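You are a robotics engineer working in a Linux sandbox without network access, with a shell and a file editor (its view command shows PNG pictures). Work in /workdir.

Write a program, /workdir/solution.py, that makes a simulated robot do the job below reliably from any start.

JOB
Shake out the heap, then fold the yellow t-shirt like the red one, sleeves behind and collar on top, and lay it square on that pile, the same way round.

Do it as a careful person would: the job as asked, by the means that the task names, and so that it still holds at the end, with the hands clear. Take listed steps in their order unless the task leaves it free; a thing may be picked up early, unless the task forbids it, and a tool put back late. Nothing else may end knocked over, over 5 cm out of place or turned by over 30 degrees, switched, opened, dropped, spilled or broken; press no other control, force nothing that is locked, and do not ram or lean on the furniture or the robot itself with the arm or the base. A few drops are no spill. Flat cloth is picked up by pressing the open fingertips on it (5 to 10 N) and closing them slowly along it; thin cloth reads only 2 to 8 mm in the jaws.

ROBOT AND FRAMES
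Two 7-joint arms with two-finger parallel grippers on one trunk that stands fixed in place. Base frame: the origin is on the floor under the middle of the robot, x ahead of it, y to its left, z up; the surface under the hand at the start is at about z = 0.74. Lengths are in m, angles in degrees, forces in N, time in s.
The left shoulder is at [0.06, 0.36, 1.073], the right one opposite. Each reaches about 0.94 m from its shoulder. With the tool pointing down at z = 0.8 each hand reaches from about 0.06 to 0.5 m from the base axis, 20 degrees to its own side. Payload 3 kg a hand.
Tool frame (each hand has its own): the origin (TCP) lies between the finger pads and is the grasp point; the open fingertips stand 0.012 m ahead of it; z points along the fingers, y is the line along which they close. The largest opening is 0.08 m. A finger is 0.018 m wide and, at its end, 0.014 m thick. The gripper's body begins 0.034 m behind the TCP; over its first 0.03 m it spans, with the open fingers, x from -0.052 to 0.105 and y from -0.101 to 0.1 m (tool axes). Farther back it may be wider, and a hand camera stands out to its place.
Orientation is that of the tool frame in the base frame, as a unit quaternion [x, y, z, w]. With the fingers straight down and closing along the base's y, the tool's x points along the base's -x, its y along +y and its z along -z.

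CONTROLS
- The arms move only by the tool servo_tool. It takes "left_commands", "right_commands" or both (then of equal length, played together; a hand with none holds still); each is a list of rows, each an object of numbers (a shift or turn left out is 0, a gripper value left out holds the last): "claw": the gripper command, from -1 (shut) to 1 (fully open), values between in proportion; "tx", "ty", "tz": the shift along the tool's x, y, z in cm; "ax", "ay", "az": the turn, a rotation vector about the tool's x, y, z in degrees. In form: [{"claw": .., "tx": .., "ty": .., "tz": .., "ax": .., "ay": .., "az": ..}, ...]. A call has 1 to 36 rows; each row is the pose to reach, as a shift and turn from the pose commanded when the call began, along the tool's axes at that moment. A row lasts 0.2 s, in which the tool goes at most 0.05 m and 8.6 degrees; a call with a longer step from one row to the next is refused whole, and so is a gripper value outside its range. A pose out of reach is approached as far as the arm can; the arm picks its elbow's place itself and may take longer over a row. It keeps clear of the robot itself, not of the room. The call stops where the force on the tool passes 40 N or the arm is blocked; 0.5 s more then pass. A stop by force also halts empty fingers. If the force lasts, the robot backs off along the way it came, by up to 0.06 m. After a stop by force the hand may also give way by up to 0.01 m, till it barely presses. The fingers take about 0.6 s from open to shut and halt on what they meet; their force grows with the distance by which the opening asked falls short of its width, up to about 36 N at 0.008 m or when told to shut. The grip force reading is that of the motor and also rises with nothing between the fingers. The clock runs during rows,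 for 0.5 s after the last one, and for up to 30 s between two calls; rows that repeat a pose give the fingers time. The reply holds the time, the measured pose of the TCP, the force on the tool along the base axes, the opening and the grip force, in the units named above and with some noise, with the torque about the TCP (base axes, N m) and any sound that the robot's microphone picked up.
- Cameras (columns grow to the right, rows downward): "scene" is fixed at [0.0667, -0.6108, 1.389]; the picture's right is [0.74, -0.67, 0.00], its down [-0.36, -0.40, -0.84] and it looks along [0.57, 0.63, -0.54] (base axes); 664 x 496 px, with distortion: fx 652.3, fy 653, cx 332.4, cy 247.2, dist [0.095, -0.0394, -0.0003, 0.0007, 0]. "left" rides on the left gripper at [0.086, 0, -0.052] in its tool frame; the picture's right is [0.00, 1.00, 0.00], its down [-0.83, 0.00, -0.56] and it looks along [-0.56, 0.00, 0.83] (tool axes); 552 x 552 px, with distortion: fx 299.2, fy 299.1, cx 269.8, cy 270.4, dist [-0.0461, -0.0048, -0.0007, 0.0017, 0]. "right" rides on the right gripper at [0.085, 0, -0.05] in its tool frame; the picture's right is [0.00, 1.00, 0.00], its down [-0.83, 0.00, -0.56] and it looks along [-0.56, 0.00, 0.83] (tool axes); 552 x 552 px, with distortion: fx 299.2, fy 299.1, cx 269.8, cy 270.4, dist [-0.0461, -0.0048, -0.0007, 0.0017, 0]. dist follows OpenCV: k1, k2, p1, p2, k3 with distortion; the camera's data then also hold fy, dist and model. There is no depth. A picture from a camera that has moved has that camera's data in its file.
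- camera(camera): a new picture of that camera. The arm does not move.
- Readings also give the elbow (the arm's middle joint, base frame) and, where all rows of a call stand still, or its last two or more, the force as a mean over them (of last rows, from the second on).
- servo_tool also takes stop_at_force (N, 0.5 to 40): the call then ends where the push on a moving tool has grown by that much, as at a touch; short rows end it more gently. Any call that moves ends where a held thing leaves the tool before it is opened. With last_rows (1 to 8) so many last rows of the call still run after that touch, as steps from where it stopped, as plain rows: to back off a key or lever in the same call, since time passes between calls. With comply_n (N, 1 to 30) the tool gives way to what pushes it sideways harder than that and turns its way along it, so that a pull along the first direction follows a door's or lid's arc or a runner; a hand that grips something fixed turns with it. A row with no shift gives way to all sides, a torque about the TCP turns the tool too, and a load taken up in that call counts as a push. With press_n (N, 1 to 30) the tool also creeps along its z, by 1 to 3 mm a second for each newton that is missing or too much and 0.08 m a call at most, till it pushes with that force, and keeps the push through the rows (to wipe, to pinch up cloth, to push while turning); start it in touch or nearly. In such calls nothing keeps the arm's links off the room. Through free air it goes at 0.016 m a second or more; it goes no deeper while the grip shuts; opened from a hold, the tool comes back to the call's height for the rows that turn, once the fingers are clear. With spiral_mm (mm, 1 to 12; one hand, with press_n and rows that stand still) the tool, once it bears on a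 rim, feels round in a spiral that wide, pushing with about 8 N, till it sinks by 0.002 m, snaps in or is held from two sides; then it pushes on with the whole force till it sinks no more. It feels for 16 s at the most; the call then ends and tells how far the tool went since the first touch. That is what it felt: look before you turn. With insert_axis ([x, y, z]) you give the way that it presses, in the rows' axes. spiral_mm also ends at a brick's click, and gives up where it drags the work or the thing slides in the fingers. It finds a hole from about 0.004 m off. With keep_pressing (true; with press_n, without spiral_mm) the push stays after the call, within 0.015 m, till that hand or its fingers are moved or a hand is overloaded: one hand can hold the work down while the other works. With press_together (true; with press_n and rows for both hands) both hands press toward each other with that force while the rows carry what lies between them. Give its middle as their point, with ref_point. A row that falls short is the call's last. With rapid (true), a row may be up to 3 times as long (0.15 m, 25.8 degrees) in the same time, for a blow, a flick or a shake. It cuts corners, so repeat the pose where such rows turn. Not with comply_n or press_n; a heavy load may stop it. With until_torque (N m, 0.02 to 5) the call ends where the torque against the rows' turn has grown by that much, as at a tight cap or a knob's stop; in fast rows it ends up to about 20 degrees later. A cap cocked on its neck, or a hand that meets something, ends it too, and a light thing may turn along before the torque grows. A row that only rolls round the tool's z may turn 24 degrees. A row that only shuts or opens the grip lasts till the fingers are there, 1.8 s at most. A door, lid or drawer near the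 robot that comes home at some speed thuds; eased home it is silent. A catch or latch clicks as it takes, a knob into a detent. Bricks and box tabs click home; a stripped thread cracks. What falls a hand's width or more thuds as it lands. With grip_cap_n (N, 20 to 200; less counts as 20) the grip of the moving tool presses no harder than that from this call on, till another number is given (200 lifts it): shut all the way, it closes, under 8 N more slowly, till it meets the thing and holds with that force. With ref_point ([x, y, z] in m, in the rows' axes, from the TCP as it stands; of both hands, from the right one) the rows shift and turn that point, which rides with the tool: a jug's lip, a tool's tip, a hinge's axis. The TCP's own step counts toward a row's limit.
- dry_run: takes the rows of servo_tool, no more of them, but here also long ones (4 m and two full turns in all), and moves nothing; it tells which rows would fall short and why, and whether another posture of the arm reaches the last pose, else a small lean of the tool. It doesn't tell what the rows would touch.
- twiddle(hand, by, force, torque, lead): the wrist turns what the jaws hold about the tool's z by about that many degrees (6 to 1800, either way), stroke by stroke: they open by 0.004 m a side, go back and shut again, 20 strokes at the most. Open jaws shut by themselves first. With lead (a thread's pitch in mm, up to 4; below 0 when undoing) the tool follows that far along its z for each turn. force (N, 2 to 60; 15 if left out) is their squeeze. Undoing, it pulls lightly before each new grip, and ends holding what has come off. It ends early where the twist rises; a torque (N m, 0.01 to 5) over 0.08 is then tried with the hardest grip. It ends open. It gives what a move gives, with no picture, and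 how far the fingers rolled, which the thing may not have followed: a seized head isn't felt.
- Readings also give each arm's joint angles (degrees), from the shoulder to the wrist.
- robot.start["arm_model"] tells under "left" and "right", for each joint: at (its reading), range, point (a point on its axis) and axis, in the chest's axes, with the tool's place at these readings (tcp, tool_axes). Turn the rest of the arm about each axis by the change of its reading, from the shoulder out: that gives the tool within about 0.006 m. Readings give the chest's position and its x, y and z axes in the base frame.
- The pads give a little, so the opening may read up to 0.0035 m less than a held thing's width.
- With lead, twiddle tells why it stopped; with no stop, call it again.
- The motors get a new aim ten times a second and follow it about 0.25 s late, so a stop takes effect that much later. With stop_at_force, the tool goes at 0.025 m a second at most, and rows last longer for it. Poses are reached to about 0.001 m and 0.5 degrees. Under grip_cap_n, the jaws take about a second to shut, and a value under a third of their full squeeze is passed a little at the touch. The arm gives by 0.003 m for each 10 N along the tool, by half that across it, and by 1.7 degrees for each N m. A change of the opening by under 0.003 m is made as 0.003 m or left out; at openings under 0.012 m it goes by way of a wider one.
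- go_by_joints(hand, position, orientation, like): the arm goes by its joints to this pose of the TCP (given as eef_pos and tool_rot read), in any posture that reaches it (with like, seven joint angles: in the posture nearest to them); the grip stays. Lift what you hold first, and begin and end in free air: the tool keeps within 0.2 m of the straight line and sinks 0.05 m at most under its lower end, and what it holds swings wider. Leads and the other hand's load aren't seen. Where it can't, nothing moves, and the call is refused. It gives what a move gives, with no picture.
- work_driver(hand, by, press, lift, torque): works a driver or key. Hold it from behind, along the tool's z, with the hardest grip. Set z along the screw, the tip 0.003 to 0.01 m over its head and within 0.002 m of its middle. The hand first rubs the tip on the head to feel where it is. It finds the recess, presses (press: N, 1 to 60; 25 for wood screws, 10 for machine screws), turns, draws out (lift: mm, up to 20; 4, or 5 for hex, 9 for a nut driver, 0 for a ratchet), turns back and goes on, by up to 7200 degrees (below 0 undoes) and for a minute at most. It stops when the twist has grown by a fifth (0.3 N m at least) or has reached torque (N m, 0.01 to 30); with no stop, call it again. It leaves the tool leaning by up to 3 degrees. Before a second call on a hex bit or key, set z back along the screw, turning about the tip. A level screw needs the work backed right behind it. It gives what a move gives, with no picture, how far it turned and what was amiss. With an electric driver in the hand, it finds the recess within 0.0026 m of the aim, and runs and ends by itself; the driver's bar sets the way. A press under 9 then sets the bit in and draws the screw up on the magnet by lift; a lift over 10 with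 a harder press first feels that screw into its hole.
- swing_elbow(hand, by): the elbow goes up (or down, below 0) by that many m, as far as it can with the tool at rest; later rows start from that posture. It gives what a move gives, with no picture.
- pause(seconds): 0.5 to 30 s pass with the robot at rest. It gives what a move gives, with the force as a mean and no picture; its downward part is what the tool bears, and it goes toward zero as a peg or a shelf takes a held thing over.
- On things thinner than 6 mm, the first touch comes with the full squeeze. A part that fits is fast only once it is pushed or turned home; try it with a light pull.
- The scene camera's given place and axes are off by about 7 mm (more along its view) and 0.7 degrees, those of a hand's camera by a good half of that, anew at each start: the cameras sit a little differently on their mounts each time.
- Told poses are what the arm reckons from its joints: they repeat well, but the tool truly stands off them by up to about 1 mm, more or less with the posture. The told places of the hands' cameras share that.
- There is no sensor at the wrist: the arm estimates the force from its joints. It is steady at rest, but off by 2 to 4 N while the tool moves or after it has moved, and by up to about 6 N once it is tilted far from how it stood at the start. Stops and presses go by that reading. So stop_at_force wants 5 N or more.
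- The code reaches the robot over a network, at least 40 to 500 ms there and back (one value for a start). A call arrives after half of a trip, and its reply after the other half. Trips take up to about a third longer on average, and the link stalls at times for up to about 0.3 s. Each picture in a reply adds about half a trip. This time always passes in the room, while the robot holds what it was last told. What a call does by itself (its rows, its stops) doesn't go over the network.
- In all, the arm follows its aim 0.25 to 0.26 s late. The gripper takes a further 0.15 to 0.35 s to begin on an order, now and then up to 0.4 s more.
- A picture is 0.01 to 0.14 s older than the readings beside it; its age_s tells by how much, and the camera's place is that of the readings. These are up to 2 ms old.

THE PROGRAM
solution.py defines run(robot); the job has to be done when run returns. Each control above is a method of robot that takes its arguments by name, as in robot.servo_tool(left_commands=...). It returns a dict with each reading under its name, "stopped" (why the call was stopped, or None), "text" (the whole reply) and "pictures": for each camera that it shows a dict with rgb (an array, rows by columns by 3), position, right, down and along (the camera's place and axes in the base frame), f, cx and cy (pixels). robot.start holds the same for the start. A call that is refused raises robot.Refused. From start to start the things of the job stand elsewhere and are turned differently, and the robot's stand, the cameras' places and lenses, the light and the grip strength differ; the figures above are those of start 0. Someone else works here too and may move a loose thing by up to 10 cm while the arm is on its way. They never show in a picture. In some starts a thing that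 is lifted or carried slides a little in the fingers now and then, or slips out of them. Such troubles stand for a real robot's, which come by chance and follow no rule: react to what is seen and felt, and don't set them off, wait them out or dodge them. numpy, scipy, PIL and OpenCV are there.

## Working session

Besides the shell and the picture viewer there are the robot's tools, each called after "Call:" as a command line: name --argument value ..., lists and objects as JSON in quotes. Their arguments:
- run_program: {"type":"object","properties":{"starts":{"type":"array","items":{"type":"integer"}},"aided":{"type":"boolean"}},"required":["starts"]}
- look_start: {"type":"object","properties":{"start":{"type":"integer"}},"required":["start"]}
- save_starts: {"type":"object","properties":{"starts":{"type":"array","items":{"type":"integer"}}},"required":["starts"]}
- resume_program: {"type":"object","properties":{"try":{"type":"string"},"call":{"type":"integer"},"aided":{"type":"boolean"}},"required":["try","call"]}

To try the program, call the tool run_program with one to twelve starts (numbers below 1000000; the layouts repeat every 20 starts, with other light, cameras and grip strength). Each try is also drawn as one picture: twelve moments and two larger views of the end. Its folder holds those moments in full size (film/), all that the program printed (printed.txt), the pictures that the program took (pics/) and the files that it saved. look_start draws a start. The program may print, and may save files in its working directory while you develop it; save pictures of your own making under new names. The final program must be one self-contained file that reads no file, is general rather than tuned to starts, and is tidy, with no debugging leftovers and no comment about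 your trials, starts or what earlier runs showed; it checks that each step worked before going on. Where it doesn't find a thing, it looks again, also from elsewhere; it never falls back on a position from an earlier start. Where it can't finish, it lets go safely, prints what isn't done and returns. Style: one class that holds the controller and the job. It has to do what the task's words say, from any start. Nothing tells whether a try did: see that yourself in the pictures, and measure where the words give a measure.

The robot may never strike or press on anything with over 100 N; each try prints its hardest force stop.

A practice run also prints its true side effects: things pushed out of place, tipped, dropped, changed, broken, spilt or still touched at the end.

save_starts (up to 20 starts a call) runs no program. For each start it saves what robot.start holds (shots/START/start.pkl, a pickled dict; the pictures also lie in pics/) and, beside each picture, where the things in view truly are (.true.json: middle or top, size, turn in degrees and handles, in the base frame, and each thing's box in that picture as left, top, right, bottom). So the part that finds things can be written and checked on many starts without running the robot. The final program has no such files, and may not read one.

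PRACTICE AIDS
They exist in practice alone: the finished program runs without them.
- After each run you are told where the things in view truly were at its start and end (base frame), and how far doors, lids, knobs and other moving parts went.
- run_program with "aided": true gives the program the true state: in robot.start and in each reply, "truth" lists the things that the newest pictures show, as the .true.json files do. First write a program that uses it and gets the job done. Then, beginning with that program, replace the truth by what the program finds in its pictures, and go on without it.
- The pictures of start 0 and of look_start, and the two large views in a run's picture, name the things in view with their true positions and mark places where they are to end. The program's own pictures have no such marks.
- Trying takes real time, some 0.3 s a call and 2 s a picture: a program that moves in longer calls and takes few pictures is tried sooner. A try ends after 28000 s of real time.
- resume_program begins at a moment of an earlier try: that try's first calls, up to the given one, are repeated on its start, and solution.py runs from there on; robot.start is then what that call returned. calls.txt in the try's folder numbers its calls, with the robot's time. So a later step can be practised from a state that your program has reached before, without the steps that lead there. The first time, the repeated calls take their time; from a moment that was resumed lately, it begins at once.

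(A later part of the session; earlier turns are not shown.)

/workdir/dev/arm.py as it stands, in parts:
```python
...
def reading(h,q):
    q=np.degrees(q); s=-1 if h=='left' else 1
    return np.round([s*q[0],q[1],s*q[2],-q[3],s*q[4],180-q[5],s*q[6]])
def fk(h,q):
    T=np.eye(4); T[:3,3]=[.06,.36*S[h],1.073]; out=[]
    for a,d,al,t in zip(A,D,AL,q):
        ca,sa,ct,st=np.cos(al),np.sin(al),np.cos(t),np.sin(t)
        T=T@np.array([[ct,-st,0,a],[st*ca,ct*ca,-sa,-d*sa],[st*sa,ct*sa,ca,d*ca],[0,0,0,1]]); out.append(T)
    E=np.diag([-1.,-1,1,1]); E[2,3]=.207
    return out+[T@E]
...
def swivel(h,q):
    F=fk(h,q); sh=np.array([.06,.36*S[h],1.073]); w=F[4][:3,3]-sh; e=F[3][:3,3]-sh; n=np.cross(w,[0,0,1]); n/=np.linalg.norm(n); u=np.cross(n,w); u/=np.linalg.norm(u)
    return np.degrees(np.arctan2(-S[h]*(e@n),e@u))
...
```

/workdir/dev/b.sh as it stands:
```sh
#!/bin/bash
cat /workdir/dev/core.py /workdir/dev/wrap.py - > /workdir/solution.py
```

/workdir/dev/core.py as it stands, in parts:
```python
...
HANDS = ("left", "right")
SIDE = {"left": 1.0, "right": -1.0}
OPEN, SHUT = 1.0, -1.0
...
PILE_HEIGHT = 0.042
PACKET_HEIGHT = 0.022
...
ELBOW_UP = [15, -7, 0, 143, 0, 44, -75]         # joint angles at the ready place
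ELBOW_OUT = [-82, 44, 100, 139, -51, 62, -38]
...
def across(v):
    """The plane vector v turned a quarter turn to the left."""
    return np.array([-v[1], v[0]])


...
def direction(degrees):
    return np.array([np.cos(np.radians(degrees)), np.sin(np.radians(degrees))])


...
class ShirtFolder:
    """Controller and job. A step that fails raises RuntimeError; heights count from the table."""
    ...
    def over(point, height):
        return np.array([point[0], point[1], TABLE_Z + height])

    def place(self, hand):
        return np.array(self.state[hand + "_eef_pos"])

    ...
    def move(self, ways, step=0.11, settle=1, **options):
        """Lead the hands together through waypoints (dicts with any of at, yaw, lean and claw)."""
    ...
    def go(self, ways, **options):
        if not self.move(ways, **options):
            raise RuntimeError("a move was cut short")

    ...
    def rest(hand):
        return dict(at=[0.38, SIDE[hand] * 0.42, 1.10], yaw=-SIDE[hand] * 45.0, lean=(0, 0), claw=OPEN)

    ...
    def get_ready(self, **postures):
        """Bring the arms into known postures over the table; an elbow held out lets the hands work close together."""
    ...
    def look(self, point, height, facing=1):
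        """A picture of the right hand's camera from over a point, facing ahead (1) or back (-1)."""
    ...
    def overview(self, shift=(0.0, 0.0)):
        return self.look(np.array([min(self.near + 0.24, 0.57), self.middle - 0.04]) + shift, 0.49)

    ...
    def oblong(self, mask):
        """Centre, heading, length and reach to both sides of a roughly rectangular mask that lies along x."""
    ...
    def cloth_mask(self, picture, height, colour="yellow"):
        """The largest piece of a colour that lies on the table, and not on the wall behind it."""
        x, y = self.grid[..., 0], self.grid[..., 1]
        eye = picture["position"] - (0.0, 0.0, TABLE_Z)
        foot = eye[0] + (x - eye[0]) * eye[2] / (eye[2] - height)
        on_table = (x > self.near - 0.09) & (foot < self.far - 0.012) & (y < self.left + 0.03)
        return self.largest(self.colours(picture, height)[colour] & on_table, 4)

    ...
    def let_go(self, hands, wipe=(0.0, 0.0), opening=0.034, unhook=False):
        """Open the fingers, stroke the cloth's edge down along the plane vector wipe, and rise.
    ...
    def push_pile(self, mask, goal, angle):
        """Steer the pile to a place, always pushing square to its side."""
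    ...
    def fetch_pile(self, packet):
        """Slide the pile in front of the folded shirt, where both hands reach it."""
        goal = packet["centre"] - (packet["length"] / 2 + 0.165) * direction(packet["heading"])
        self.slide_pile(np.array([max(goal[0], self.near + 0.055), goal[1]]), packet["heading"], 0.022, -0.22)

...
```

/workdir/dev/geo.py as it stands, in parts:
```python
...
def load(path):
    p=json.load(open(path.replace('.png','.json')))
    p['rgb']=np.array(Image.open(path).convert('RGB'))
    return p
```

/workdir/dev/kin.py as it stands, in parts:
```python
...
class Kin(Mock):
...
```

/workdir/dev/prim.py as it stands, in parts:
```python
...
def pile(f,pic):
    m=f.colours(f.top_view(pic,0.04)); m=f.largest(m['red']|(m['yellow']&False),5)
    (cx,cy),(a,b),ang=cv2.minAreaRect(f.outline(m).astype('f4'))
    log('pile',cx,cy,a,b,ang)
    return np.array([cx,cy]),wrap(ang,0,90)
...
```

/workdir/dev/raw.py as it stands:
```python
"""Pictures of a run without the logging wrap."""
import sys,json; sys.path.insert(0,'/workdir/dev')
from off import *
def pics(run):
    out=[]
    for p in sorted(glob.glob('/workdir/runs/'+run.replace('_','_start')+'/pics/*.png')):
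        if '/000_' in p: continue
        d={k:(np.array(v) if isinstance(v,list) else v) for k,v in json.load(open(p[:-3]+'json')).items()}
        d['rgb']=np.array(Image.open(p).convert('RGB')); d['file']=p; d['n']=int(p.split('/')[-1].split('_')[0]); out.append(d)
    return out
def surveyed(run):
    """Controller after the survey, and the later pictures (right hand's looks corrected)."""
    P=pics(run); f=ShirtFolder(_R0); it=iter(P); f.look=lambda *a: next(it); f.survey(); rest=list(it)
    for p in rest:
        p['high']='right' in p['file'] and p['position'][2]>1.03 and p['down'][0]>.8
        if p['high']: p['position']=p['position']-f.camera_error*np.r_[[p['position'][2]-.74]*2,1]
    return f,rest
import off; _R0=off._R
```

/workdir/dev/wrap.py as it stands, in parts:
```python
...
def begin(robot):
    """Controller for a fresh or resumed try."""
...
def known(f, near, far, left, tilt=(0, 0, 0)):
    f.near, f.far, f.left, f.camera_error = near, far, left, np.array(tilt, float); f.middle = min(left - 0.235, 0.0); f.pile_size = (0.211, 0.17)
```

```bash
cd /workdir; python - <<'E'
import sys; sys.path.insert(0,'dev')
from raw import *
for r in ('048_145','048_135','048_143'):
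    f,P=surveyed(r); print(r,f.near,f.far,f.left,f.camera_error.round(4).tolist())
    try: print(f.oblong(f.cloth_mask(P[0],PILE_HEIGHT,'red')))
    except RuntimeError as e: print(e)
E
awk '{printf "%s %s %s | ", $1,$2,substr($4,1,3)} NR%8==0{print ""}' runs/048_start135/calls.txt; cat dev/arm.py; cat dev/mock2.py
```

```text
048_145 0.26177640768897403 0.838514788658416 0.2674321978662817 [-0.0064, -0.0062, -0.0007]
{'centre': array([ 0.43113378, -0.58124942]), 'heading': np.float64(23.602143648080535), 'length': 0.21224928490699543, 'limits': array([[0.08234301, 0.08313227],
       [0.08370613, 0.08383771],
       [0.08403497, 0.08407285],
       [0.08379983, 0.08374401],
       [0.08572694, 0.08444944],
       [0.08629092, 0.08571887],
       [0.08582063, 0.08539002],
       [0.08614948, 0.08586031],
       [0.08567919, 0.08553147],
       [0.08600803, 0.08600176],
       [0.08633687, 0.0862369 ],
       [0.08610173, 0.08614321],
       [0.08563144, 0.08637835],
       [0.08596028, 0.08604951],
       [0.08628912, 0.0865198 ]])}
048_135 0.2632769315730052 0.8386074722567729 0.21285296239559837 [-0.0023, -0.0036, -0.004]
{'centre': array([ 0.44845318, -0.62500831]), 'heading': np.float64(3.2388649467090374), 'length': 0.2092110226441984, 'limits': array([[0.08155341, 0.08286262],
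       [0.08211839, 0.08241063],
       [0.08268338, 0.08184564],
       [0.08313537, 0.08339045],
       [0.08370036, 0.08282547],
       [0.08415235, 0.08425729],
       [0.08471734, 0.0838053 ],
       [0.08528232, 0.08501112],
       [0.08373751, 0.08478512],
       [0.0843025 , 0.08422014],
       [0.08475449, 0.08365515],
       [0.08531947, 0.08508697],
       [0.08388766, 0.08463498],
       [0.08433965, 0.08418299],
       [0.08490463, 0.0856148 ]])}
048_143 0.2630908896724469 0.8413128592735598 0.2677372225919594 [0.008, 0.0075, -0.0059]
{'centre': array([ 0.38209322, -0.56360135]), 'heading': np.float64(10.80706083421161), 'length': 0.1132420374277825, 'limits': array([[0.06703065, 0.06982192],
       [0.06739137, 0.06910048],
       [0.06775209, 0.06910048],
       [0.07044074, 0.06873976],
       [0.07080146, 0.06837904],
       [0.07116218, 0.06765759],
       [0.07152291, 0.06729687],
       [0.07224435, 0.06496895],
       [0.07260507, 0.07372278],
       [0.07296579, 0.07765719],
       [0.07529372, 0.07765719],
       [0.07601516, 0.07729646],
       [0.07637588, 0.07693574],
       [0.07673661, 0.07657502],
       [0.07673661, 0.0762143 ]])}
1 3.7 ser | 2 3.9 cam | 3 7.0 ser | 4 7.3 cam | 5 9.1 ser | 6 9.4 cam | 7 12.0 ser | 8 12.2 cam | 
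9 13.9 ser | 10 14.2 cam | 11 16.9 ser | 12 17.1 cam | 13 19.4 ser | 14 20.9 go_ | 15 25.2 go_ | 16 27.3 ser | 
17 27.6 cam | 18 28.9 ser | 19 32.9 ser | 20 36.0 ser | 21 42.3 ser | 22 44.8 ser | 23 48.9 ser | 24 53.1 ser | 
25 56.0 ser | 26 56.2 cam | 27 59.2 ser | 28 61.3 go_ | 29 64.6 ser | 30 64.9 cam | 31 67.2 ser | 32 71.2 ser | 
33 74.0 ser | 34 75.7 ser | 35 77.4 ser | 36 80.8 ser | 37 83.3 ser | 38 86.1 ser | 39 86.3 cam | 40 88.7 ser | 
41 92.8 go_ | 42 94.7 ser | 43 94.9 cam | 44 96.2 ser | 45 100.2 ser | 46 102.6 ser | 47 104.6 ser | 48 107.1 ser | 
49 111.8 ser | 50 115.2 ser | 51 118.9 ser | 52 119.2 cam | 53 121.4 ser | 54 123.5 ser | 55 123.8 cam | 56 125.9 ser | 
57 130.3 ser | 58 132.9 ser | 59 135.1 ser | 60 137.6 ser | 61 141.7 ser | 62 145.0 ser | 63 149.1 ser | 64 149.3 cam | 
65 151.7 ser | 66 155.8 go_ | 67 159.0 ser | 68 159.2 cam | 69 160.6 ser | 70 164.5 ser | 71 168.0 ser | 72 170.9 ser | 
73 172.7 ser | 74 176.0 ser | 75 179.3 ser | 76 182.7 ser | 77 182.9 cam | 78 185.2 ser | 79 187.4 ser | 80 187.7 cam | 
81 189.2 ser | 82 193.2 ser | 83 196.3 ser | 84 198.2 ser | 85 199.9 ser | 86 203.3 ser | 87 206.7 ser | 88 209.4 ser | 
89 209.7 cam | 90 212.0 ser | 91 216.0 go_ | 92 217.9 ser | 93 218.2 cam | 94 219.5 ser | 95 223.5 ser | 96 226.6 ser | 
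97 228.2 ser | 98 229.9 ser | 99 233.9 ser | 100 237.2 ser | 101 240.3 ser | 102 240.6 cam | 103 242.8 ser | 104 243.1 cam | 
105 246.0 ser | 106 250.1 go_ | 107 252.4 ser | 108 252.7 cam | 109 256.0 ser | 110 256.2 cam | 111 257.6 ser | 112 261.6 ser | 
113 263.7 ser | 114 266.4 ser | 115 269.8 ser | 116 270.1 cam | 117 271.4 ser | 118 275.4 ser | 119 277.5 ser | 120 280.1 ser | 
121 282.2 ser | 122 282.5 cam | 123 285.6 ser | 124 285.8 cam | 125 287.1 ser | 126 291.1 ser | 127 294.4 ser | 128 297.0 ser | 
129 299.9 ser | 130 300.1 cam | 131 301.5 ser | 132 305.4 ser | 133 308.8 ser | 134 311.3 ser | 135 313.7 ser | 136 313.9 cam | 
137 315.5 ser | 138 315.8 cam | 139 318.1 ser | 140 322.5 go_ | 141 326.1 ser | 142 326.5 cam | 143 328.0 ser | 144 332.4 ser | 
145 335.1 ser | 146 338.9 ser | 147 339.1 cam | 148 341.5 ser | 149 344.8 ser | 150 345.1 cam | 151 346.4 ser | 152 350.4 ser | 
153 354.1 ser | 154 356.8 ser | 155 360.1 ser | 156 360.4 cam | 157 362.7 ser | 158 364.8 go_ | 159 366.9 ser | 160 367.2 cam | 
161 369.5 ser | 162 369.7 cam | 163 371.7 ser | 164 380.4 ser | 165 386.4 ser | 166 388.7 ser | 167 391.4 ser | 168 391.6 cam | 
169 393.5 ser | 170 393.7 cam | 171 395.9 ser | 172 397.8 go_ | 173 401.9 go_ | 174 403.7 ser | 175 403.9 cam | 176 405.3 ser | 
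177 409.2 ser | 178 413.1 ser | 179 413.4 cam | 180 413.8 cam | 181 414.9 ser | 182 417.2 ser | 183 419.8 ser | 184 422.7 ser | 
185 423.0 cam | 186 425.1 ser | 187 429.0 go_ | 188 431.5 ser | 189 431.8 cam | 190 433.1 ser | 191 434.7 ser | 192 434.9 cam | 
193 437.2 ser | 194 439.6 ser | 195 440.7 ser | 196 444.6 ser | 197 450.0 ser | 198 453.3 ser | 199 455.3 ser | 200 455.5 cam | 
201 457.7 ser | 202 459.9 ser | 203 460.1 cam | 204 462.5 ser | 205 462.7 cam | 206 464.7 ser | 207 472.6 ser | 208 478.6 ser | 
209 480.1 ser | 210 482.3 ser | 211 482.5 cam | 212 485.2 ser | 213 485.5 cam | 214 487.8 ser | 215 489.6 ser | 216 489.9 cam | 
217 491.2 ser | 218 495.2 ser | 219 498.3 ser | 220 501.1 ser | 221 502.9 ser | 222 506.2 ser | 223 509.0 ser | 224 512.5 ser | 
225 512.8 cam | 226 515.0 ser | 227 516.7 go_ | 228 518.9 ser | 229 519.2 cam | 230 520.5 ser | 231 524.5 ser | 232 526.8 ser | 
233 530.6 ser | 234 532.4 ser | 235 535.8 ser | 236 538.3 ser | 237 541.0 ser | 238 541.2 cam | 239 543.4 ser | 240 545.0 go_ | 
241 547.4 ser | 242 547.6 cam | 243 549.0 ser | 244 552.9 ser | 245 555.5 ser | 246 558.5 ser | 247 560.3 ser | 248 563.6 ser | 
249 566.2 ser | 250 569.1 ser | 251 569.4 cam | 252 571.7 ser | 253 575.6 go_ | 254 577.3 ser | 255 577.6 cam | 256 578.9 ser | 
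257 582.9 ser | 258 585.2 ser | 259 586.7 ser | 260 588.4 ser | 261 592.4 ser | 262 595.0 ser | 263 598.1 ser | 264 598.4 cam | 
265 600.5 ser | 266 600.8 cam | 267 603.1 ser | 268 605.2 go_ | 269 607.4 ser | 270 607.6 cam | 271 610.3 ser | 272 610.6 cam | 
273 612.0 ser | 274 615.9 ser | 275 618.1 ser | 276 620.6 ser | 277 623.3 ser | 278 623.5 cam | 279 624.9 ser | 280 628.8 ser | 
281 631.0 ser | 282 633.6 ser | 283 635.5 ser | 284 635.8 cam | 285 638.3 ser | 286 638.5 cam | 287 639.9 ser | 288 643.8 ser | 
289 647.2 ser | 290 649.7 ser | 291 652.2 ser | 292 652.4 cam | 293 653.8 ser | 294 657.8 ser | 295 661.5 ser | 296 664.0 ser | 
297 666.0 ser | 298 666.2 cam | 299 667.8 ser | 300 668.1 cam | 301 670.3 ser | 302 674.8 go_ | 303 677.2 ser | 304 677.4 cam | 
305 678.8 ser | 306 682.7 ser | 307 686.5 ser | 308 689.0 ser | 309 692.2 ser | 310 692.5 cam | 311 694.8 ser | 312 699.0 go_ | 
313 701.2 ser | 314 701.4 cam | 315 704.5 ser | 316 704.8 cam | 317 707.5 ser | 318 715.5 ser | 319 721.4 ser | 320 723.8 ser | 
321 726.7 ser | 322 726.9 cam | 323 728.7 ser | 324 729.0 cam | 325 731.3 ser | 326 735.5 go_ | 327 737.3 ser | 328 737.6 cam | 
329 738.9 ser | 330 742.9 ser | 331 746.5 ser | 332 746.8 cam | 333 747.2 cam | 334 748.9 ser | 335 753.6 ser | 336 756.3 ser | 
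337 756.6 cam | 338 758.8 ser | 339 761.1 go_ | 340 763.3 ser | 341 763.6 cam | 342 765.9 ser | 343 766.2 cam | 344 768.2 ser | 
345 776.2 ser | 346 782.1 ser | 347 783.7 ser | 348 785.9 ser | 349 786.1 cam | 350 787.6 ser | 351 787.9 cam | 352 790.0 ser | 
"""Capsule model of the two arms (standard 7-joint DH) to compare clearances offline."""
import numpy as np
from scipy.spatial.transform import Rotation as R
from scipy.optimize import least_squares
A=[0,0,0,.0825,-.0825,0,.088]; D=[0,0,.316,0,.384,0,0]; AL=np.radians([0,-90,90,90,-90,90,90])
S={'left':1,'right':-1}
def q_of(h,r):
    s=-1 if h=='left' else 1
    return np.radians([s*r[0],r[1],s*r[2],-r[3],s*r[4],180-r[5],s*r[6]])
def reading(h,q):
    q=np.degrees(q); s=-1 if h=='left' else 1
    return np.round([s*q[0],q[1],s*q[2],-q[3],s*q[4],180-q[5],s*q[6]])
def fk(h,q):
    T=np.eye(4); T[:3,3]=[.06,.36*S[h],1.073]; out=[]
    for a,d,al,t in zip(A,D,AL,q):
        ca,sa,ct,st=np.cos(al),np.sin(al),np.cos(t),np.sin(t)
        T=T@np.array([[ct,-st,0,a],[st*ca,ct*ca,-sa,-d*sa],[st*sa,ct*sa,ca,d*ca],[0,0,0,1]]); out.append(T)
    E=np.diag([-1.,-1,1,1]); E[2,3]=.207
    return out+[T@E]
CAPS=[(2,(0,0,-.22),(0,0,-.07),.06),(3,(0,0,-.06),(0,0,.06),.06),(4,(0,0,-.31),(0,0,-.21),.06),(4,(0,.08,-.2),(0,.08,-.06),.03),(4,(0,.07,0),(0,.085,0),.048),
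      (5,(0,0,-.05),(0,0,.01),.05),(6,(0,0,-.045),(0,0,.07),.048),(7,(0,-.075,-.065),(0,.075,-.065),.033),(7,(.03,0,-.08),(.085,0,-.055),.02)]
NAME='upper elbow fore1 fore2 bulge l6 l7 hand cam'.split()
def pts(h,q):
    F=fk(h,q); t=np.linspace(0,1,7)[:,None]
    return np.array([(F[i][:3,:3]@(np.array(a)*(1-t)+np.array(b)*t).T).T+F[i][:3,3] for i,a,b,r in CAPS])
RAD=np.array([c[3] for c in CAPS])
def clear(ql,qr):
    a,b=pts('left',ql),pts('right',qr)
    d=np.linalg.norm(a[:,None,:,None]-b[None,:,None,:],axis=-1).min((2,3))-RAD[:,None]-RAD[None]
    i,j=np.unravel_index(d.argmin(),d.shape); return d.min(),NAME[i]+'-'+NAME[j]
def att(yaw,lean): return (R.from_rotvec([lean[1],-lean[0],0],degrees=True)*R.from_euler('z',yaw,degrees=True)*R.from_quat([0,1,0,0])).as_matrix()
def ik(h,p,yaw,lean,swivel=0):
    M=att(yaw,lean); sh=np.array([.06,.36*S[h],1.073]); az=np.arctan2(p[1]-sh[1],p[0]-sh[0])
    def res(q):
        F=fk(h,q); w=F[4][:3,3]-sh; e=F[3][:3,3]-sh; n=np.cross(w,[0,0,1]); n/=np.linalg.norm(n); u=np.cross(n,w); u/=np.linalg.norm(u)
        sw=np.arctan2(-S[h]*(e@n),e@u)
        return np.r_[F[7][:3,3]-p,.3*R.from_matrix(F[7][:3,:3]@M.T).as_rotvec(),.1*(sw-np.radians(swivel))]
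    r=least_squares(res,[az,.3,0,-2.2,0,2.4,az-np.radians(yaw)])
    return r.x if r.cost<1e-7 else None
if __name__=='__main__':
    import re
    for l in open('/workdir/runs/021_start0/log.txt') if 0 else open(__import__('glob').glob('/workdir/runs/021_*/log.txt')[0]):
        if l.startswith('##'):
            v=[eval(x) for x in re.findall(r'\[[^\]]*\]',l)]; ql,qr=q_of('left',v[0]),q_of('right',v[2])
            F=fk('left',ql)
            print(l[:14],F[7][:3,3].round(3),F[7][:3,0].round(2),fk('right',qr)[7][:3,3].round(3),'%.3f %s'%clear(ql,qr))
def swivel(h,q):
    F=fk(h,q); sh=np.array([.06,.36*S[h],1.073]); w=F[4][:3,3]-sh; e=F[3][:3,3]-sh; n=np.cross(w,[0,0,1]); n/=np.linalg.norm(n); u=np.cross(n,w); u/=np.linalg.norm(u)
    return np.degrees(np.arctan2(-S[h]*(e@n),e@u))
def jac(h,q):
    F=fk(h,q); p=F[7][:3,3]
    return np.array([np.r_[np.cross(T[:3,2],p-T[:3,3]),T[:3,2]] for T in F[:7]]).T,F[7]
def servo(h,q,p,M,bias=0,q0=None,it=2):
    for _ in range(it):
        J,T=jac(h,q); e=np.r_[p-T[:3,3],R.from_matrix(M@T[:3,:3].T).as_rotvec()]
        P=J.T@np.linalg.inv(J@J.T+1e-5*np.eye(6)); q=q+P@e
        if bias: q=q+(np.eye(7)-P@J)@(bias*(q0-q))
    return q
"""Scripted world: polygons change as the program acts; checks for Python errors, row limits and reach."""
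import sys,os,numpy as np,cv2
sys.path.insert(0,'/workdir/dev')
from kin import Kin
os.makedirs('/tmp/mock',exist_ok=True); os.chdir('/tmp/mock')
exec(compile(open('/workdir/solution.py').read(),'solution.py','exec'))
near,left=float(sys.argv[1]),float(sys.argv[2]); mid=min(left-.235,0)
m=Kin(0,near+.57,left,0.05); W=dict(stage=0,pile=np.array([near+.165,float(sys.argv[3])]),h=10.)
def draw():
    t=np.full((1200,1600,3),120,np.uint8)
    def poly(P,c,th=0):
        P=np.array([[(0.6-y)*1000,(1.2-x)*1000] for x,y in P]).astype('i4')
        cv2.polylines(t,[P],False,c,th) if th else cv2.fillPoly(t,[P],c)
    poly([(near,left),(near+.57,left),(near+.57,-1),(near,-1)],(100,160,120))
    u=direction(W['h']); v=across(u); k=1.1
    poly([W['pile']+a*.103*k*u+b*.083*k*v for a,b in((1,1),(1,-1),(-1,-1),(-1,1))],(200,70,60))
    Y=(230,180,50); D=(150,110,30); N=np.array([near+.01,mid]); s=W['stage']
    def sym(half): poly([N+p for p in half+[(a,-b) for a,b in half[::-1]]],Y)
    if s==0: poly([(.45,-.05),(.62,-.12),(.58,-.24),(.44,-.15)],Y)
    elif s==1: sym([(.03,.22),(.1,.16),(.33,.16)]); poly([N+(.315,.16),N+(.315,-.16)],D,2)
    elif s in(2,4):
        sym([(.012,.03),(0,.053),(.05,.16),(.105,.2),(.175,.16),(.43,.16)])
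        if s==2: poly([N+(.07-.065*(1-np.cos(a)),.06*np.sin(a)) for a in np.linspace(-1.2,1.2,20)],D,2)
    elif s==3: x=min(near+.24,.56); poly([(x-.16,.02),(x+.16,.02),(x+.16,-.2),(x-.2,-.25)],Y)
    elif s in(5,6): sym([(.012,.03),(0,.053),(.05,.16),(.105,.2),(.175,.16),(.43,.09)]) if s==6 else sym([(.012,.03),(0,.053),(.05,.16),(.105,.2),(.175,.16),(.43,.16)])
    elif s in(7,8): sym([(.012,.03),(0,.053),(.02,.09),(.43,.09)])
    elif s==9: sym([(.23,.09),(.43,.09),(.45,.053),(.44,.03)])
    else: poly([W['pile']+a*.108*k*u+b*.09*k*v for a,b in((1,1),(1,-1),(-1,-1),(-1,1))],Y)
    m.tex=t
draw(); px,f=begin(m)
lg=f.let_go
def let_go(*a,**k): lg(*a,**k); W['stage']+=1; draw()
f.let_go=let_go; f.has_moved=lambda *a:False
pp=f.push_pile
def push(mask,goal,angle): pp(mask,goal,angle); W['pile']=np.array(goal); W['h']=angle; draw()
f.push_pile=push
f.do_job(); print('stage',W['stage'],'time',m.t,'least clearance',m.least)
```

View /workdir/runs/048_start135/film.png

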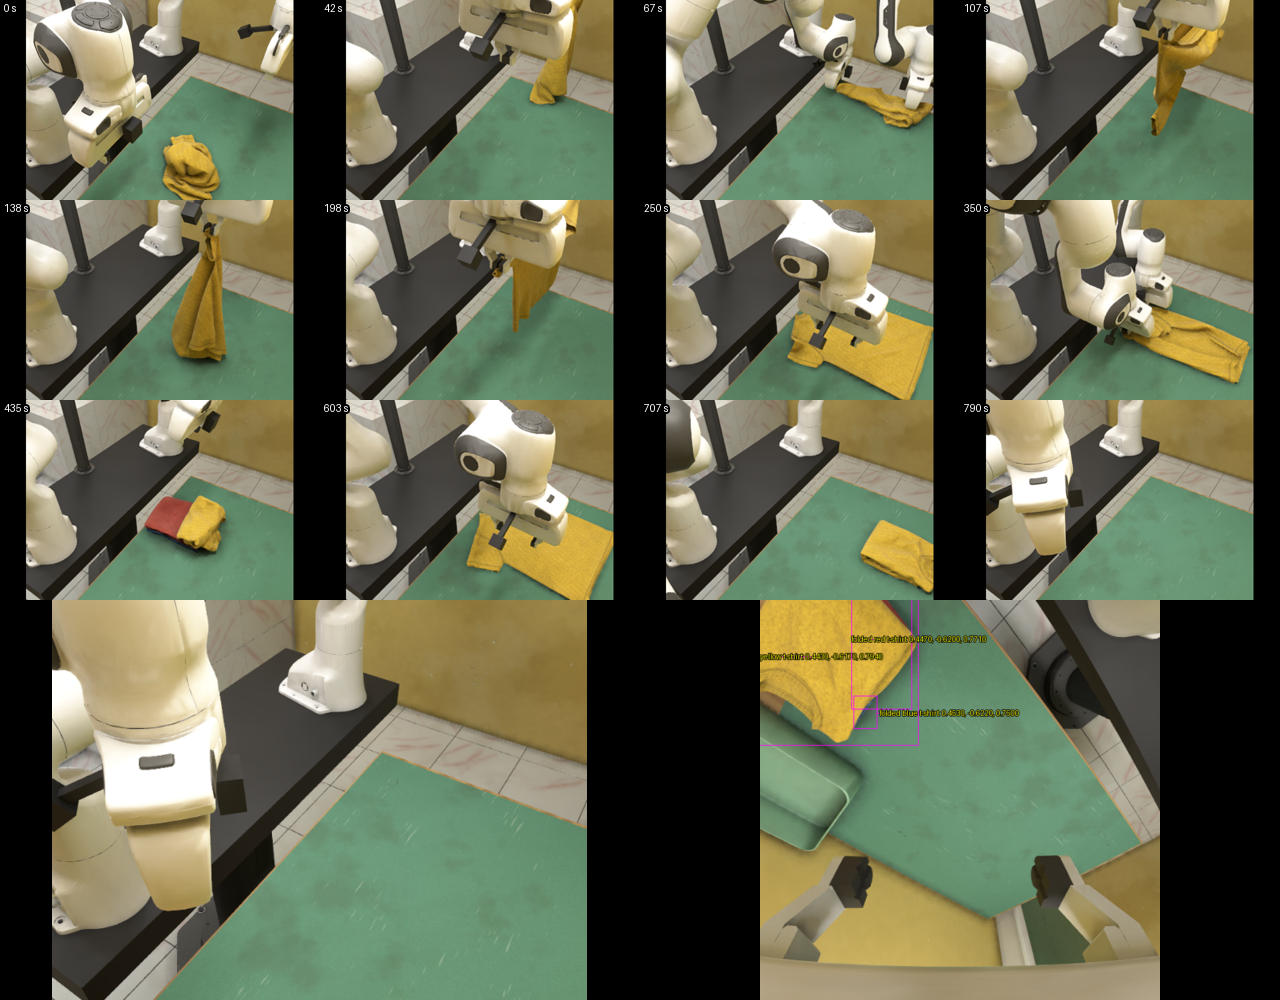

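```bash
cd /workdir; cat > dev/k145.py <<'E'
import sys,os,numpy as np
sys.path.insert(0,'/workdir/dev')
from kin import Kin
import arm
from core import *
def trial(px,py,ph,gx,gy,gh,near=.262):
    m=Kin(0,near+.577,.267,0.05); m.tex=np.zeros((1200,1600,3),np.uint8)
    f=ShirtFolder(m); f.near,f.far,f.left,f.middle=near,near+.577,.267,0.; f.pile_size=(.212,.171)
    f.has_moved=lambda *a:False; f.picture=lambda c: dict(position=np.zeros(3))
    def show(t): print(t,f.place('right').round(3),arm.reading('right',m.q['right']),'elbow',arm.fk('right',m.q['right'])[3][:3,3].round(2),'sw %.0f'%arm.swivel('right',m.q['right']))
    f.go({h:[f.rest(h)] for h in HANDS}); f.get_ready(left=ELBOW_UP,right=ELBOW_OUT); f.overview(); show('overview')
    f.get_ready(right=ELBOW_UP); show('ready'); f.look((px,py),.36); show('look')
    f.pile=(np.array([px,py]),ph)
    pl=f.play
    def play(*a): r=pl(*a); show('  '); return r
    f.play=play
    f.push_pile(None,np.array([gx,gy]),gh); f.look(f.pile[0],.36)
trial(.431,-.581,23.6,.366,.01,-3)
trial(.448,-.625,3.2,.366,-.02,0)
trial(.42,-.557,-10,.366,.0,0)
E
python dev/k145.py; python - <<'E'
import json,glob
for p in sorted(glob.glob('/workdir/runs/048_start135/pics/*.json')):
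    n=int(p.split('/')[-1][:3])
    if 168<n<195: c=json.load(open(p)); print(p[-14:],c['position'],c['along'])
E
```

```text
overview [ 0.502 -0.04   1.23 ] [-30.  18.  74.  85.  -6. 101.  45.] elbow [ 0.2  -0.35  1.37] sw 21
ready [ 0.5  -0.24  0.97] [ 15.  -7.   0. 143.   0.  44. -75.] elbow [ 0.1  -0.35  1.4 ] sw -0
look [ 0.431 -0.581  1.1  ] [-13. -14. -14. 127. -10.  80. -23.] elbow [ 0.06 -0.38  1.4 ] sw 4
   [ 0.484 -0.703  0.829] [-23.  28. -17. 119.  18.  47.  13.] elbow [ 0.25 -0.47  1.32] sw -8
   [ 0.477 -0.687  0.757] [-24.  35. -14. 120.  23.  38.  10.] elbow [ 0.28 -0.48  1.29] sw -8
   [ 0.365 -0.354  0.757] [-10.  17.  17. 161.  71.   7.  23.] elbow [ 0.23 -0.36  1.35] sw 5
   [ 0.36  -0.098  0.757] [ 24.  25.  24. 149.  71.  -2.  68.] elbow [ 0.23 -0.25  1.33] sw 10
   [ 0.359 -0.128  0.907] [ 31. -13.   7. 164.  27.  23. 107.] elbow [ 0.06 -0.35  1.4 ] sw -2
   [0.366 0.012 1.1  ] [ 42.  -6.   4. 120.  12.  77.  43.] elbow [ 0.09 -0.32  1.4 ] sw -1
overview [ 0.502 -0.04   1.23 ] [-30.  18.  74.  85.  -6. 101.  45.] elbow [ 0.2  -0.35  1.37] sw 21
ready [ 0.5  -0.24  0.97] [ 15.  -7.   0. 143.   0.  44. -75.] elbow [ 0.1  -0.35  1.4 ] sw -0
look [ 0.448 -0.625  1.1  ] [-13.  -7. -17. 120. -10.  80. -27.] elbow [ 0.09 -0.39  1.4 ] sw 2
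   [ 0.455 -0.758  0.829] [-26.  30. -21. 117.  25.  48.  22.] elbow [ 0.25 -0.48  1.31] sw -10
   [ 0.454 -0.741  0.757] [-27.  37. -18. 117.  30.  40.  19.] elbow [ 0.27 -0.5   1.28] sw -11
   [ 0.417 -0.4    0.757] [ -6.  19.   2. 154.  48.  15.  29.] elbow [ 0.24 -0.37  1.35] sw 1
   [ 0.366 -0.128  0.757] [ 19.  24.  25. 151.  72.  -1.  59.] elbow [ 0.23 -0.26  1.33] sw 10
   [ 0.366 -0.158  0.907] [ 24. -14.  10. 165.  30.  26.  98.] elbow [ 0.05 -0.35  1.4 ] sw -3
   [ 0.366 -0.018  1.1  ] [ 36. -10.   8. 124.  12.  77.  40.] elbow [ 0.07 -0.34  1.4 ] sw -2
overview [ 0.502 -0.04   1.23 ] [-30.  18.  74.  85.  -6. 101.  45.] elbow [ 0.2  -0.35  1.37] sw 21
ready [ 0.5  -0.24  0.97] [ 15.  -7.   0. 143.   0.  44. -75.] elbow [ 0.1  -0.35  1.4 ] sw -0
look [ 0.42  -0.557  1.1  ] [-13. -17. -12. 130. -10.  80. -21.] elbow [ 0.04 -0.37  1.4 ] sw 4
   [ 0.397 -0.688  0.829] [-28.  17. -17. 137.  26.  36.  33.] elbow [ 0.2  -0.46  1.35] sw -5
   [ 0.4   -0.671  0.757] [-30.  27. -11. 136.  35.  28.  27.] elbow [ 0.24 -0.48  1.32] sw -5
   [ 0.412 -0.315  0.757] [ -6.  19.  16. 156.  49.   9.  40.] elbow [ 0.24 -0.35  1.35] sw 5
   [ 0.366 -0.108  0.757] [ 19.  25.  26. 150.  63.  -2.  69.] elbow [ 0.24 -0.26  1.33] sw 11
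   [ 0.366 -0.138  0.907] [ 25. -13.  11. 163.  29.  25. 100.] elbow [ 0.06 -0.34  1.4 ] sw -2
   [0.366 0.002 1.1  ] [ 36.  -8.   9. 122.  12.  77.  41.] elbow [ 0.08 -0.33  1.4 ] sw -1
170_right.json [0.4344, -0.0627, 1.3018] [0.3283, 0.0037, -0.9446]
172_right.json [0.4334, -0.0621, 1.3015] [0.3283, 0.0036, -0.9446]
/176_left.json [0.2934, 0.118, 0.8104] [0.0417, -0.6668, -0.7441]
182_right.json [0.4313, -0.0644, 1.3025] [0.3341, 0.0023, -0.9426]
/185_left.json [0.3055, 0.1186, 0.8116] [0.0397, -0.6718, -0.7396]
192_right.json [0.4314, -0.0635, 1.3008] [0.3322, 0.0035, -0.9432]
```

```bash
cd /workdir; python - <<'E'
import sys; sys.path.insert(0,'dev')
from raw import *
f,P=surveyed('048_145'); p=[p for p in P if p['high'] and p['position'][2]>1.28][-1]; s=f.oblong(f.cloth_mask(p,PACKET_HEIGHT)); print(p['file'],s['centre'],s['heading'],s['length'])
f,P=surveyed('048_135')
for i,p in enumerate(P):
    if 'left' in P[i-1]['file'] and 'right' in p['file'] and p['n']-P[i-1]['n']==1 and not p['high']:
        print(P[i-1]['file'],P[i-1]['position'],p['position'])
        b=[q for q in P[:i] if q['high']][-1]
        for c,h in (('red',PILE_HEIGHT),('yellow',.015)):
            s=f.oblong(f.cloth_mask(b,h,c)); print(c,s['centre'],s['heading'],s['length'])
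E
python - <<'E'
import pickle
for k in (0,1,2,5,15,2000,2005):
    s=pickle.load(open(f'/workdir/shots/{k}/start.pkl','rb')); print(k,s['chest position'],s['arm_model']['right']['range'],s['arm_model']['left']['range'])
E
```

```text
/workdir/runs/048_start145/pics/142_right.png [ 0.63745306 -0.00393209] -5.205634700028384 0.21945984549380637
/workdir/runs/048_start135/pics/218_left.png [0.2895 0.0985 0.8689] [ 0.3336 -0.2271  0.8672]
red [ 0.36910072 -0.05519304] 8.057304026536304 0.21401268622211694
yellow [ 0.6416555  -0.02034139] 5.920851265435403 0.2398855586652704
/workdir/runs/048_start135/pics/382_left.png [0.3171 0.1251 0.8688] [ 0.3345 -0.202   0.8683]
red [ 0.38375698 -0.03448023] 3.1944872274142524 0.21046307180124113
yellow [ 0.64655222 -0.02439912] 0.5884330765039181 0.2259059259404926
0 [-0.0002, -0.0001, 1.073] [[-164.0, 164.0], [-99.0, 99.0], [-164.0, 164.0], [6.0, 174.0], [-164.0, 164.0], [-33.0, 179.0], [-209.0, 119.0]] [[-164.0, 164.0], [-99.0, 99.0], [-164.0, 164.0], [6.0, 174.0], [-164.0, 164.0], [-33.0, 179.0], [-209.0, 119.0]]
1 [-0.0001, -0.0001, 1.073] [[-164.0, 164.0], [-99.0, 99.0], [-164.0, 164.0], [6.0, 174.0], [-164.0, 164.0], [-33.0, 179.0], [-209.0, 119.0]] [[-164.0, 164.0], [-99.0, 99.0], [-164.0, 164.0], [6.0, 174.0], [-164.0, 164.0], [-33.0, 179.0], [-209.0, 119.0]]
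2 [-0.0, -0.0, 1.073] [[-164.0, 164.0], [-99.0, 99.0], [-164.0, 164.0], [6.0, 174.0], [-164.0, 164.0], [-33.0, 179.0], [-209.0, 119.0]] [[-164.0, 164.0], [-99.0, 99.0], [-164.0, 164.0], [6.0, 174.0], [-164.0, 164.0], [-33.0, 179.0], [-209.0, 119.0]]
5 [-0.0002, -0.0, 1.0728] [[-164.0, 164.0], [-99.0, 99.0], [-164.0, 164.0], [6.0, 174.0], [-164.0, 164.0], [-33.0, 179.0], [-209.0, 119.0]] [[-164.0, 164.0], [-99.0, 99.0], [-164.0, 164.0], [6.0, 174.0], [-164.0, 164.0], [-33.0, 179.0], [-209.0, 119.0]]
15 [0.0, -0.0002, 1.073] [[-164.0, 164.0], [-99.0, 99.0], [-164.0, 164.0], [6.0, 174.0], [-164.0, 164.0], [-33.0, 179.0], [-209.0, 119.0]] [[-164.0, 164.0], [-99.0, 99.0], [-164.0, 164.0], [6.0, 174.0], [-164.0, 164.0], [-33.0, 179.0], [-209.0, 119.0]]
2000 [0.0002, -0.0001, 1.0731] [[-164.0, 164.0], [-99.0, 99.0], [-164.0, 164.0], [6.0, 174.0], [-164.0, 164.0], [-33.0, 179.0], [-209.0, 119.0]] [[-164.0, 164.0], [-99.0, 99.0], [-164.0, 164.0], [6.0, 174.0], [-164.0, 164.0], [-33.0, 179.0], [-209.0, 119.0]]
2005 [0.0001, 0.0001, 1.0731] [[-164.0, 164.0], [-99.0, 99.0], [-164.0, 164.0], [6.0, 174.0], [-164.0, 164.0], [-33.0, 179.0], [-209.0, 119.0]] [[-164.0, 164.0], [-99.0, 99.0], [-164.0, 164.0], [6.0, 174.0], [-164.0, 164.0], [-33.0, 179.0], [-209.0, 119.0]]
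```

```bash
cd /workdir; cat > dev/t1.py <<'E'
import os
def verbose(px):
    g = px.r.servo_tool
    def st(**k):
        r = g(**k)
        print(f"t={r['time']}", *[f"{h[0].upper()}{np.round(r[h+'_eef_pos'],3).tolist()} j{np.round(r[h+'_joint angles']).astype(int).tolist()} e{np.round(r[h+'_elbow'],2).tolist()}".replace(', ', ',') for h in HANDS if h + '_commands' in k], r['stopped'] or '', *[l for l in r['text'].split('\n') if 'reach' in l])
        return r
    class R:
        start = px.r.start; Refused = px.r.Refused
        def __getattr__(s, n): return st if n == 'servo_tool' else getattr(r0, n)
    r0 = px.r; px.r = R()
def run(robot):
    px, f = begin(robot); verbose(px)
    k = int(os.getcwd().split('start')[-1])
    f.go({h: [f.rest(h)] for h in HANDS})
    if k == 145:
        known(f, 0.2618, 0.8385, 0.2674, [-0.0064, -0.0062, -0.0007]); f.pile = (np.array([.431, -.581]), 23.6)
        f.get_ready(left=ELBOW_UP, right=ELBOW_OUT); f.overview()
        try: f.fetch_pile(dict(centre=np.array([.6375, -.004]), heading=-5.2, length=.2195))
        except RuntimeError as e: print(e)
    else:
        known(f, 0.2633, 0.8386, 0.2129, [-0.0023, -0.0036, -0.004])
        for c, hd in (((.369, -.055), 8.0), ((.35, -.03), 0.0), ((.35, 0.0), -8.0)):
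            print('--', c, hd)
            f.get_ready(left=ELBOW_UP, right=ELBOW_OUT)
            f.pile, way, half = (np.array(c), hd), direction(hd), .072
            def above(hand, ahead, height):
                at = f.pile[0] + (ahead - f.pile_size[0] / 2) * way + SIDE[hand] * half * across(way)
                return dict(at=f.over(at, PILE_HEIGHT + height), yaw=f.pile[1] - SIDE[hand] * 90.0, lean=(0.0, -SIDE[hand] * 8.0), claw=SHUT)
            f.go({h: [above(h, .27, .15), above(h, .27, .09), above(h, 0.21, 0.105), above(h, 0.13, 0.105), above(h, 0.045, 0.05)] for h in HANDS}, step=0.03)
            print(f.move({h: [above(h, 0.022, 0.04), above(h, 0.013, 0.026)] for h in HANDS}, step=0.02))
            f.let_go(HANDS, opening=.04)
E
bash dev/b.sh < dev/t1.py
```

```text
(no output)
```

Call:
run_program --starts '[145,135]' --aided true

```text
start 145: the program ran to its end; ended at 110 s after 46 calls; force stops 0; side effects: tee pile was pushed out of place; picture: runs/050_start145/film.png
truly, at the start (base frame, m): yellow t-shirt middle [0.474, -0.149, 0.772], its own corners (two of the hem, then the upper outer ends) [[0.553, -0.144, 0.741], [0.481, -0.154, 0.741], [0.425, -0.051, 0.741], [0.529, -0.226, 0.741]], the middle of its top edge [0.39, -0.127, 0.745], 20% lying open; folded red t-shirt middle [0.433, -0.584, 0.771], turned -68.0 degrees; folded blue t-shirt middle [0.441, -0.576, 0.75], turned -70.0 degrees; green washing tub middle [0.72, -0.59, 0.782], turned -91.0 degrees
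truly, at the end (base frame, m): yellow t-shirt middle [0.516, 0.042, 0.773], its own corners (two of the hem, then the upper outer ends) [[0.522, -0.096, 0.743], [0.496, 0.038, 0.742], [0.525, 0.11, 0.741], [0.471, 0.044, 0.763]], the middle of its top edge [0.493, 0.138, 0.745], 17% lying open; folded red t-shirt middle [0.348, 0.018, 0.771], turned -93.0 degrees; folded blue t-shirt middle [0.358, 0.018, 0.75], turned -93.0 degrees
0.041,1.231] j[-31,18,76,85,-7,101,45] e[0.2,-0.35,1.37] 
t=16.7 R[0.5,-0.24,0.971] j[-82,45,100,139,-51,63,-38] e[0.17,-0.56,1.31] 
t=23.1 L[0.38,0.42,1.1] j[-3,-42,-7,152,-5,70,-51] e[-0.09,0.36,1.36] R[0.432,-0.581,1.101] j[-13,-13,-13,127,-10,80,-23] e[0.06,-0.38,1.4] 
t=25.7 R[0.483,-0.705,0.829] j[-24,28,-17,119,19,47,13] e[0.25,-0.47,1.32] 
t=28.2 R[0.476,-0.69,0.756] j[-25,35,-14,120,23,38,10] e[0.28,-0.48,1.28] 
t=36.2 R[0.363,-0.36,0.758] j[-9,16,16,161,69,8,24] e[0.22,-0.36,1.36] 
t=43.1 R[0.353,-0.086,0.757] j[27,25,24,148,72,-3,70] e[0.22,-0.24,1.33] 
t=44.7 R[0.35,-0.116,0.907] j[33,-13,8,164,28,23,111] e[0.06,-0.34,1.4] 
t=46.9 L[0.38,0.42,1.1] j[-3,-43,-6,152,-5,70,-51] e[-0.09,0.36,1.36] R[0.362,0.025,1.1] j[41,-5,6,119,12,77,44] e[0.09,-0.32,1.39] 
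t=49.7 R[0.342,0.154,0.831] j[51,40,15,95,-20,73,-11] e[0.21,-0.14,1.26] 
t=52.2 R[0.342,0.137,0.757] j[51,46,14,98,-23,64,-9] e[0.22,-0.13,1.23] 
t=59.0 R[0.374,-0.091,0.757] j[37,26,7,136,-30,44,-14] e[0.22,-0.22,1.32] 
t=60.7 R[0.376,-0.061,0.907] j[36,8,13,133,-19,63,-23] e[0.15,-0.27,1.38] 
t=63.0 L[0.38,0.42,1.1] j[-3,-43,-6,152,-5,70,-51] e[-0.09,0.36,1.36] R[0.365,-0.2,1.101] j[23,-29,1,141,6,82,22] e[-0.01,-0.39,1.39] 
t=65.8 R[0.335,-0.324,0.829] j[-1,-6,7,169,24,30,81] e[0.11,-0.35,1.4] 
t=68.4 R[0.339,-0.308,0.759] j[-4,15,21,165,62,6,52] e[0.22,-0.34,1.36] 
t=74.4 R[0.351,-0.084,0.756] j[25,26,26,148,71,-3,71] e[0.23,-0.24,1.33] 
t=76.1 R[0.349,-0.114,0.905] j[32,-12,10,164,30,23,109] e[0.06,-0.34,1.4] 
t=78.3 L[0.38,0.42,1.101] j[-3,-43,-7,153,-5,70,-51] e[-0.1,0.36,1.36] R[0.36,0.027,1.1] j[39,-5,8,119,12,77,44] e[0.09,-0.32,1.39] 
t=81.1 R[0.345,0.156,0.83] j[50,41,17,95,-22,73,-11] e[0.21,-0.14,1.26] 
t=83.5 R[0.344,0.138,0.758] j[50,46,15,97,-24,65,-9] e[0.23,-0.13,1.23] 
t=90.3 R[0.372,-0.09,0.759] j[35,26,9,135,-31,44,-13] e[0.23,-0.23,1.32] 
t=91.9 R[0.376,-0.059,0.908] j[34,8,15,133,-19,63,-23] e[0.15,-0.27,1.37] 
t=94.1 L[0.38,0.42,1.1] j[-3,-42,-7,152,-5,70,-52] e[-0.09,0.36,1.36] R[0.361,-0.199,1.101] j[22,-30,3,141,7,82,22] e[-0.02,-0.39,1.39] 
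t=97.1 R[0.337,-0.323,0.829] j[-3,-6,9,169,25,30,81] e[0.11,-0.35,1.4] 
t=99.7 R[0.34,-0.307,0.759] j[-6,15,22,165,60,6,54] e[0.22,-0.34,1.36] 
t=105.9 R[0.351,-0.084,0.756] j[25,26,26,148,70,-4,71] e[0.23,-0.24,1.33] 
t=107.5 R[0.349,-0.115,0.906] j[32,-13,10,164,29,23,110] e[0.06,-0.34,1.4] 
t=109.8 L[0.38,0.42,1.101] j[-3,-43,-6,152,-5,70,-51] e[-0.09,0.36,1.36] R[0.36,0.026,1.101] j[38,-6,10,119,12,77,44] e[0.09,-0.32,1.4]

start 135: the program crashed; ended at 38 s after 16 calls; force stops 0; side effects: none; picture: runs/050_start135/film.png
truly, at the start (base frame, m): yellow t-shirt middle [0.474, -0.199, 0.772], its own corners (two of the hem, then the upper outer ends) [[0.553, -0.194, 0.741], [0.481, -0.204, 0.741], [0.425, -0.101, 0.741], [0.529, -0.276, 0.741]], the middle of its top edge [0.39, -0.177, 0.745], 20% lying open; folded red t-shirt middle [0.451, -0.628, 0.771], turned -89.0 degrees; folded blue t-shirt middle [0.461, -0.624, 0.75], turned -91.0 degrees
truly, at the end (base frame, m): yellow t-shirt middle [0.474, -0.199, 0.772], its own corners (two of the hem, then the upper outer ends) [[0.553, -0.194, 0.741], [0.481, -0.204, 0.741], [0.425, -0.101, 0.741], [0.529, -0.276, 0.741]], the middle of its top edge [0.39, -0.177, 0.745], 20% lying open
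n: row 1 (row 1: the arm would meet the robot's body; short by 0.008 m and 1.0 degrees)
False
t=17.2 L[0.288,0.006,0.834] j[40,8,17,156,11,10,-36] e[0.14,0.26,1.37] R[0.314,-0.135,0.833] j[-65,49,81,162,-82,41,-7] e[0.24,-0.55,1.27]  right hand out of reach, approached as far as the arm can: row 5 (row 5: the arm would meet the robot's body; short by 0.004 m and 0.0 degrees)
t=19.4 L[0.368,0.023,0.93] j[34,-4,14,149,12,30,-46] e[0.1,0.31,1.39] 
t=21.5 R[0.395,-0.151,0.93] j[-77,54,100,154,-61,55,-26] e[0.2,-0.58,1.27] 
-- (0.35, -0.03) 0.0
t=23.8 L[0.5,0.239,0.969] j[18,-7,-3,144,0,43,-74] e[0.1,0.35,1.4] R[0.5,-0.239,0.97] j[-80,52,100,138,-56,68,-35] e[0.18,-0.58,1.28] 
t=29.3 L[0.289,0.043,0.832] j[38,5,18,160,20,9,-54] e[0.13,0.27,1.38] R[0.29,-0.102,0.832] j[-55,44,80,161,-82,36,9] e[0.26,-0.5,1.29] 
t=31.5 L[0.258,0.043,0.808] j[39,9,22,163,23,1,-52] e[0.14,0.26,1.37] R[0.258,-0.102,0.808] j[-54,65,77,161,-93,57,14] e[0.3,-0.55,1.19] 
True
t=33.5 L[0.257,0.042,0.838] j[38,2,23,164,24,8,-52] e[0.11,0.28,1.39] R[0.258,-0.102,0.814] j[-56,67,78,162,-92,59,14] e[0.3,-0.56,1.18]  right hand out of reach, approached as far as the arm can: row 6 (row 6: the arm would meet the robot's body; short by 0.023 m and 2.0 degrees)
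t=35.6 L[0.338,0.058,0.934] j[32,-12,16,157,18,30,-58] e[0.06,0.34,1.4] 
t=36.6 R[0.258,-0.102,0.815] j[-56,67,79,162,-92,59,14] e[0.29,-0.56,1.18]  right hand out of reach, approached as far as the arm can: row 1 (row 1: the arm would meet the robot's body; short by 0.015 m and 0.0 degrees)
-- (0.35, 0.0) -8.0
t=38.3 L[0.392,0.119,0.946] j[25,-13,10,155,12,36,-64] e[0.06,0.34,1.4] R[0.258,-0.102,0.815] j[-56,67,79,162,-92,59,14] e[0.29,-0.56,1.18]  right hand out of reach, approached as far as the arm can: row 1 (row 1: the arm would meet the robot's body; short by 0.106 m and 2.0 degrees)
Traceback (most recent call last):
  File "solution.py", line 978, in run
    f.get_ready(left=ELBOW_UP, right=ELBOW_OUT)
    ~~~~~~~~~~~^^^^^^^^^^^^^^^^^^^^^^^^^^^^^^^^
  File "solution.py", line 187, in get_ready
    self.go({h: [pose] for h, pose in ready.items()})
    ~~~~~~~^^^^^^^^^^^^^^^^^^^^^^^^^^^^^^^^^^^^^^^^^^
  File "solution.py", line 144, in go
    raise RuntimeError("a move was cut short")
RuntimeError: a move was cut short
```

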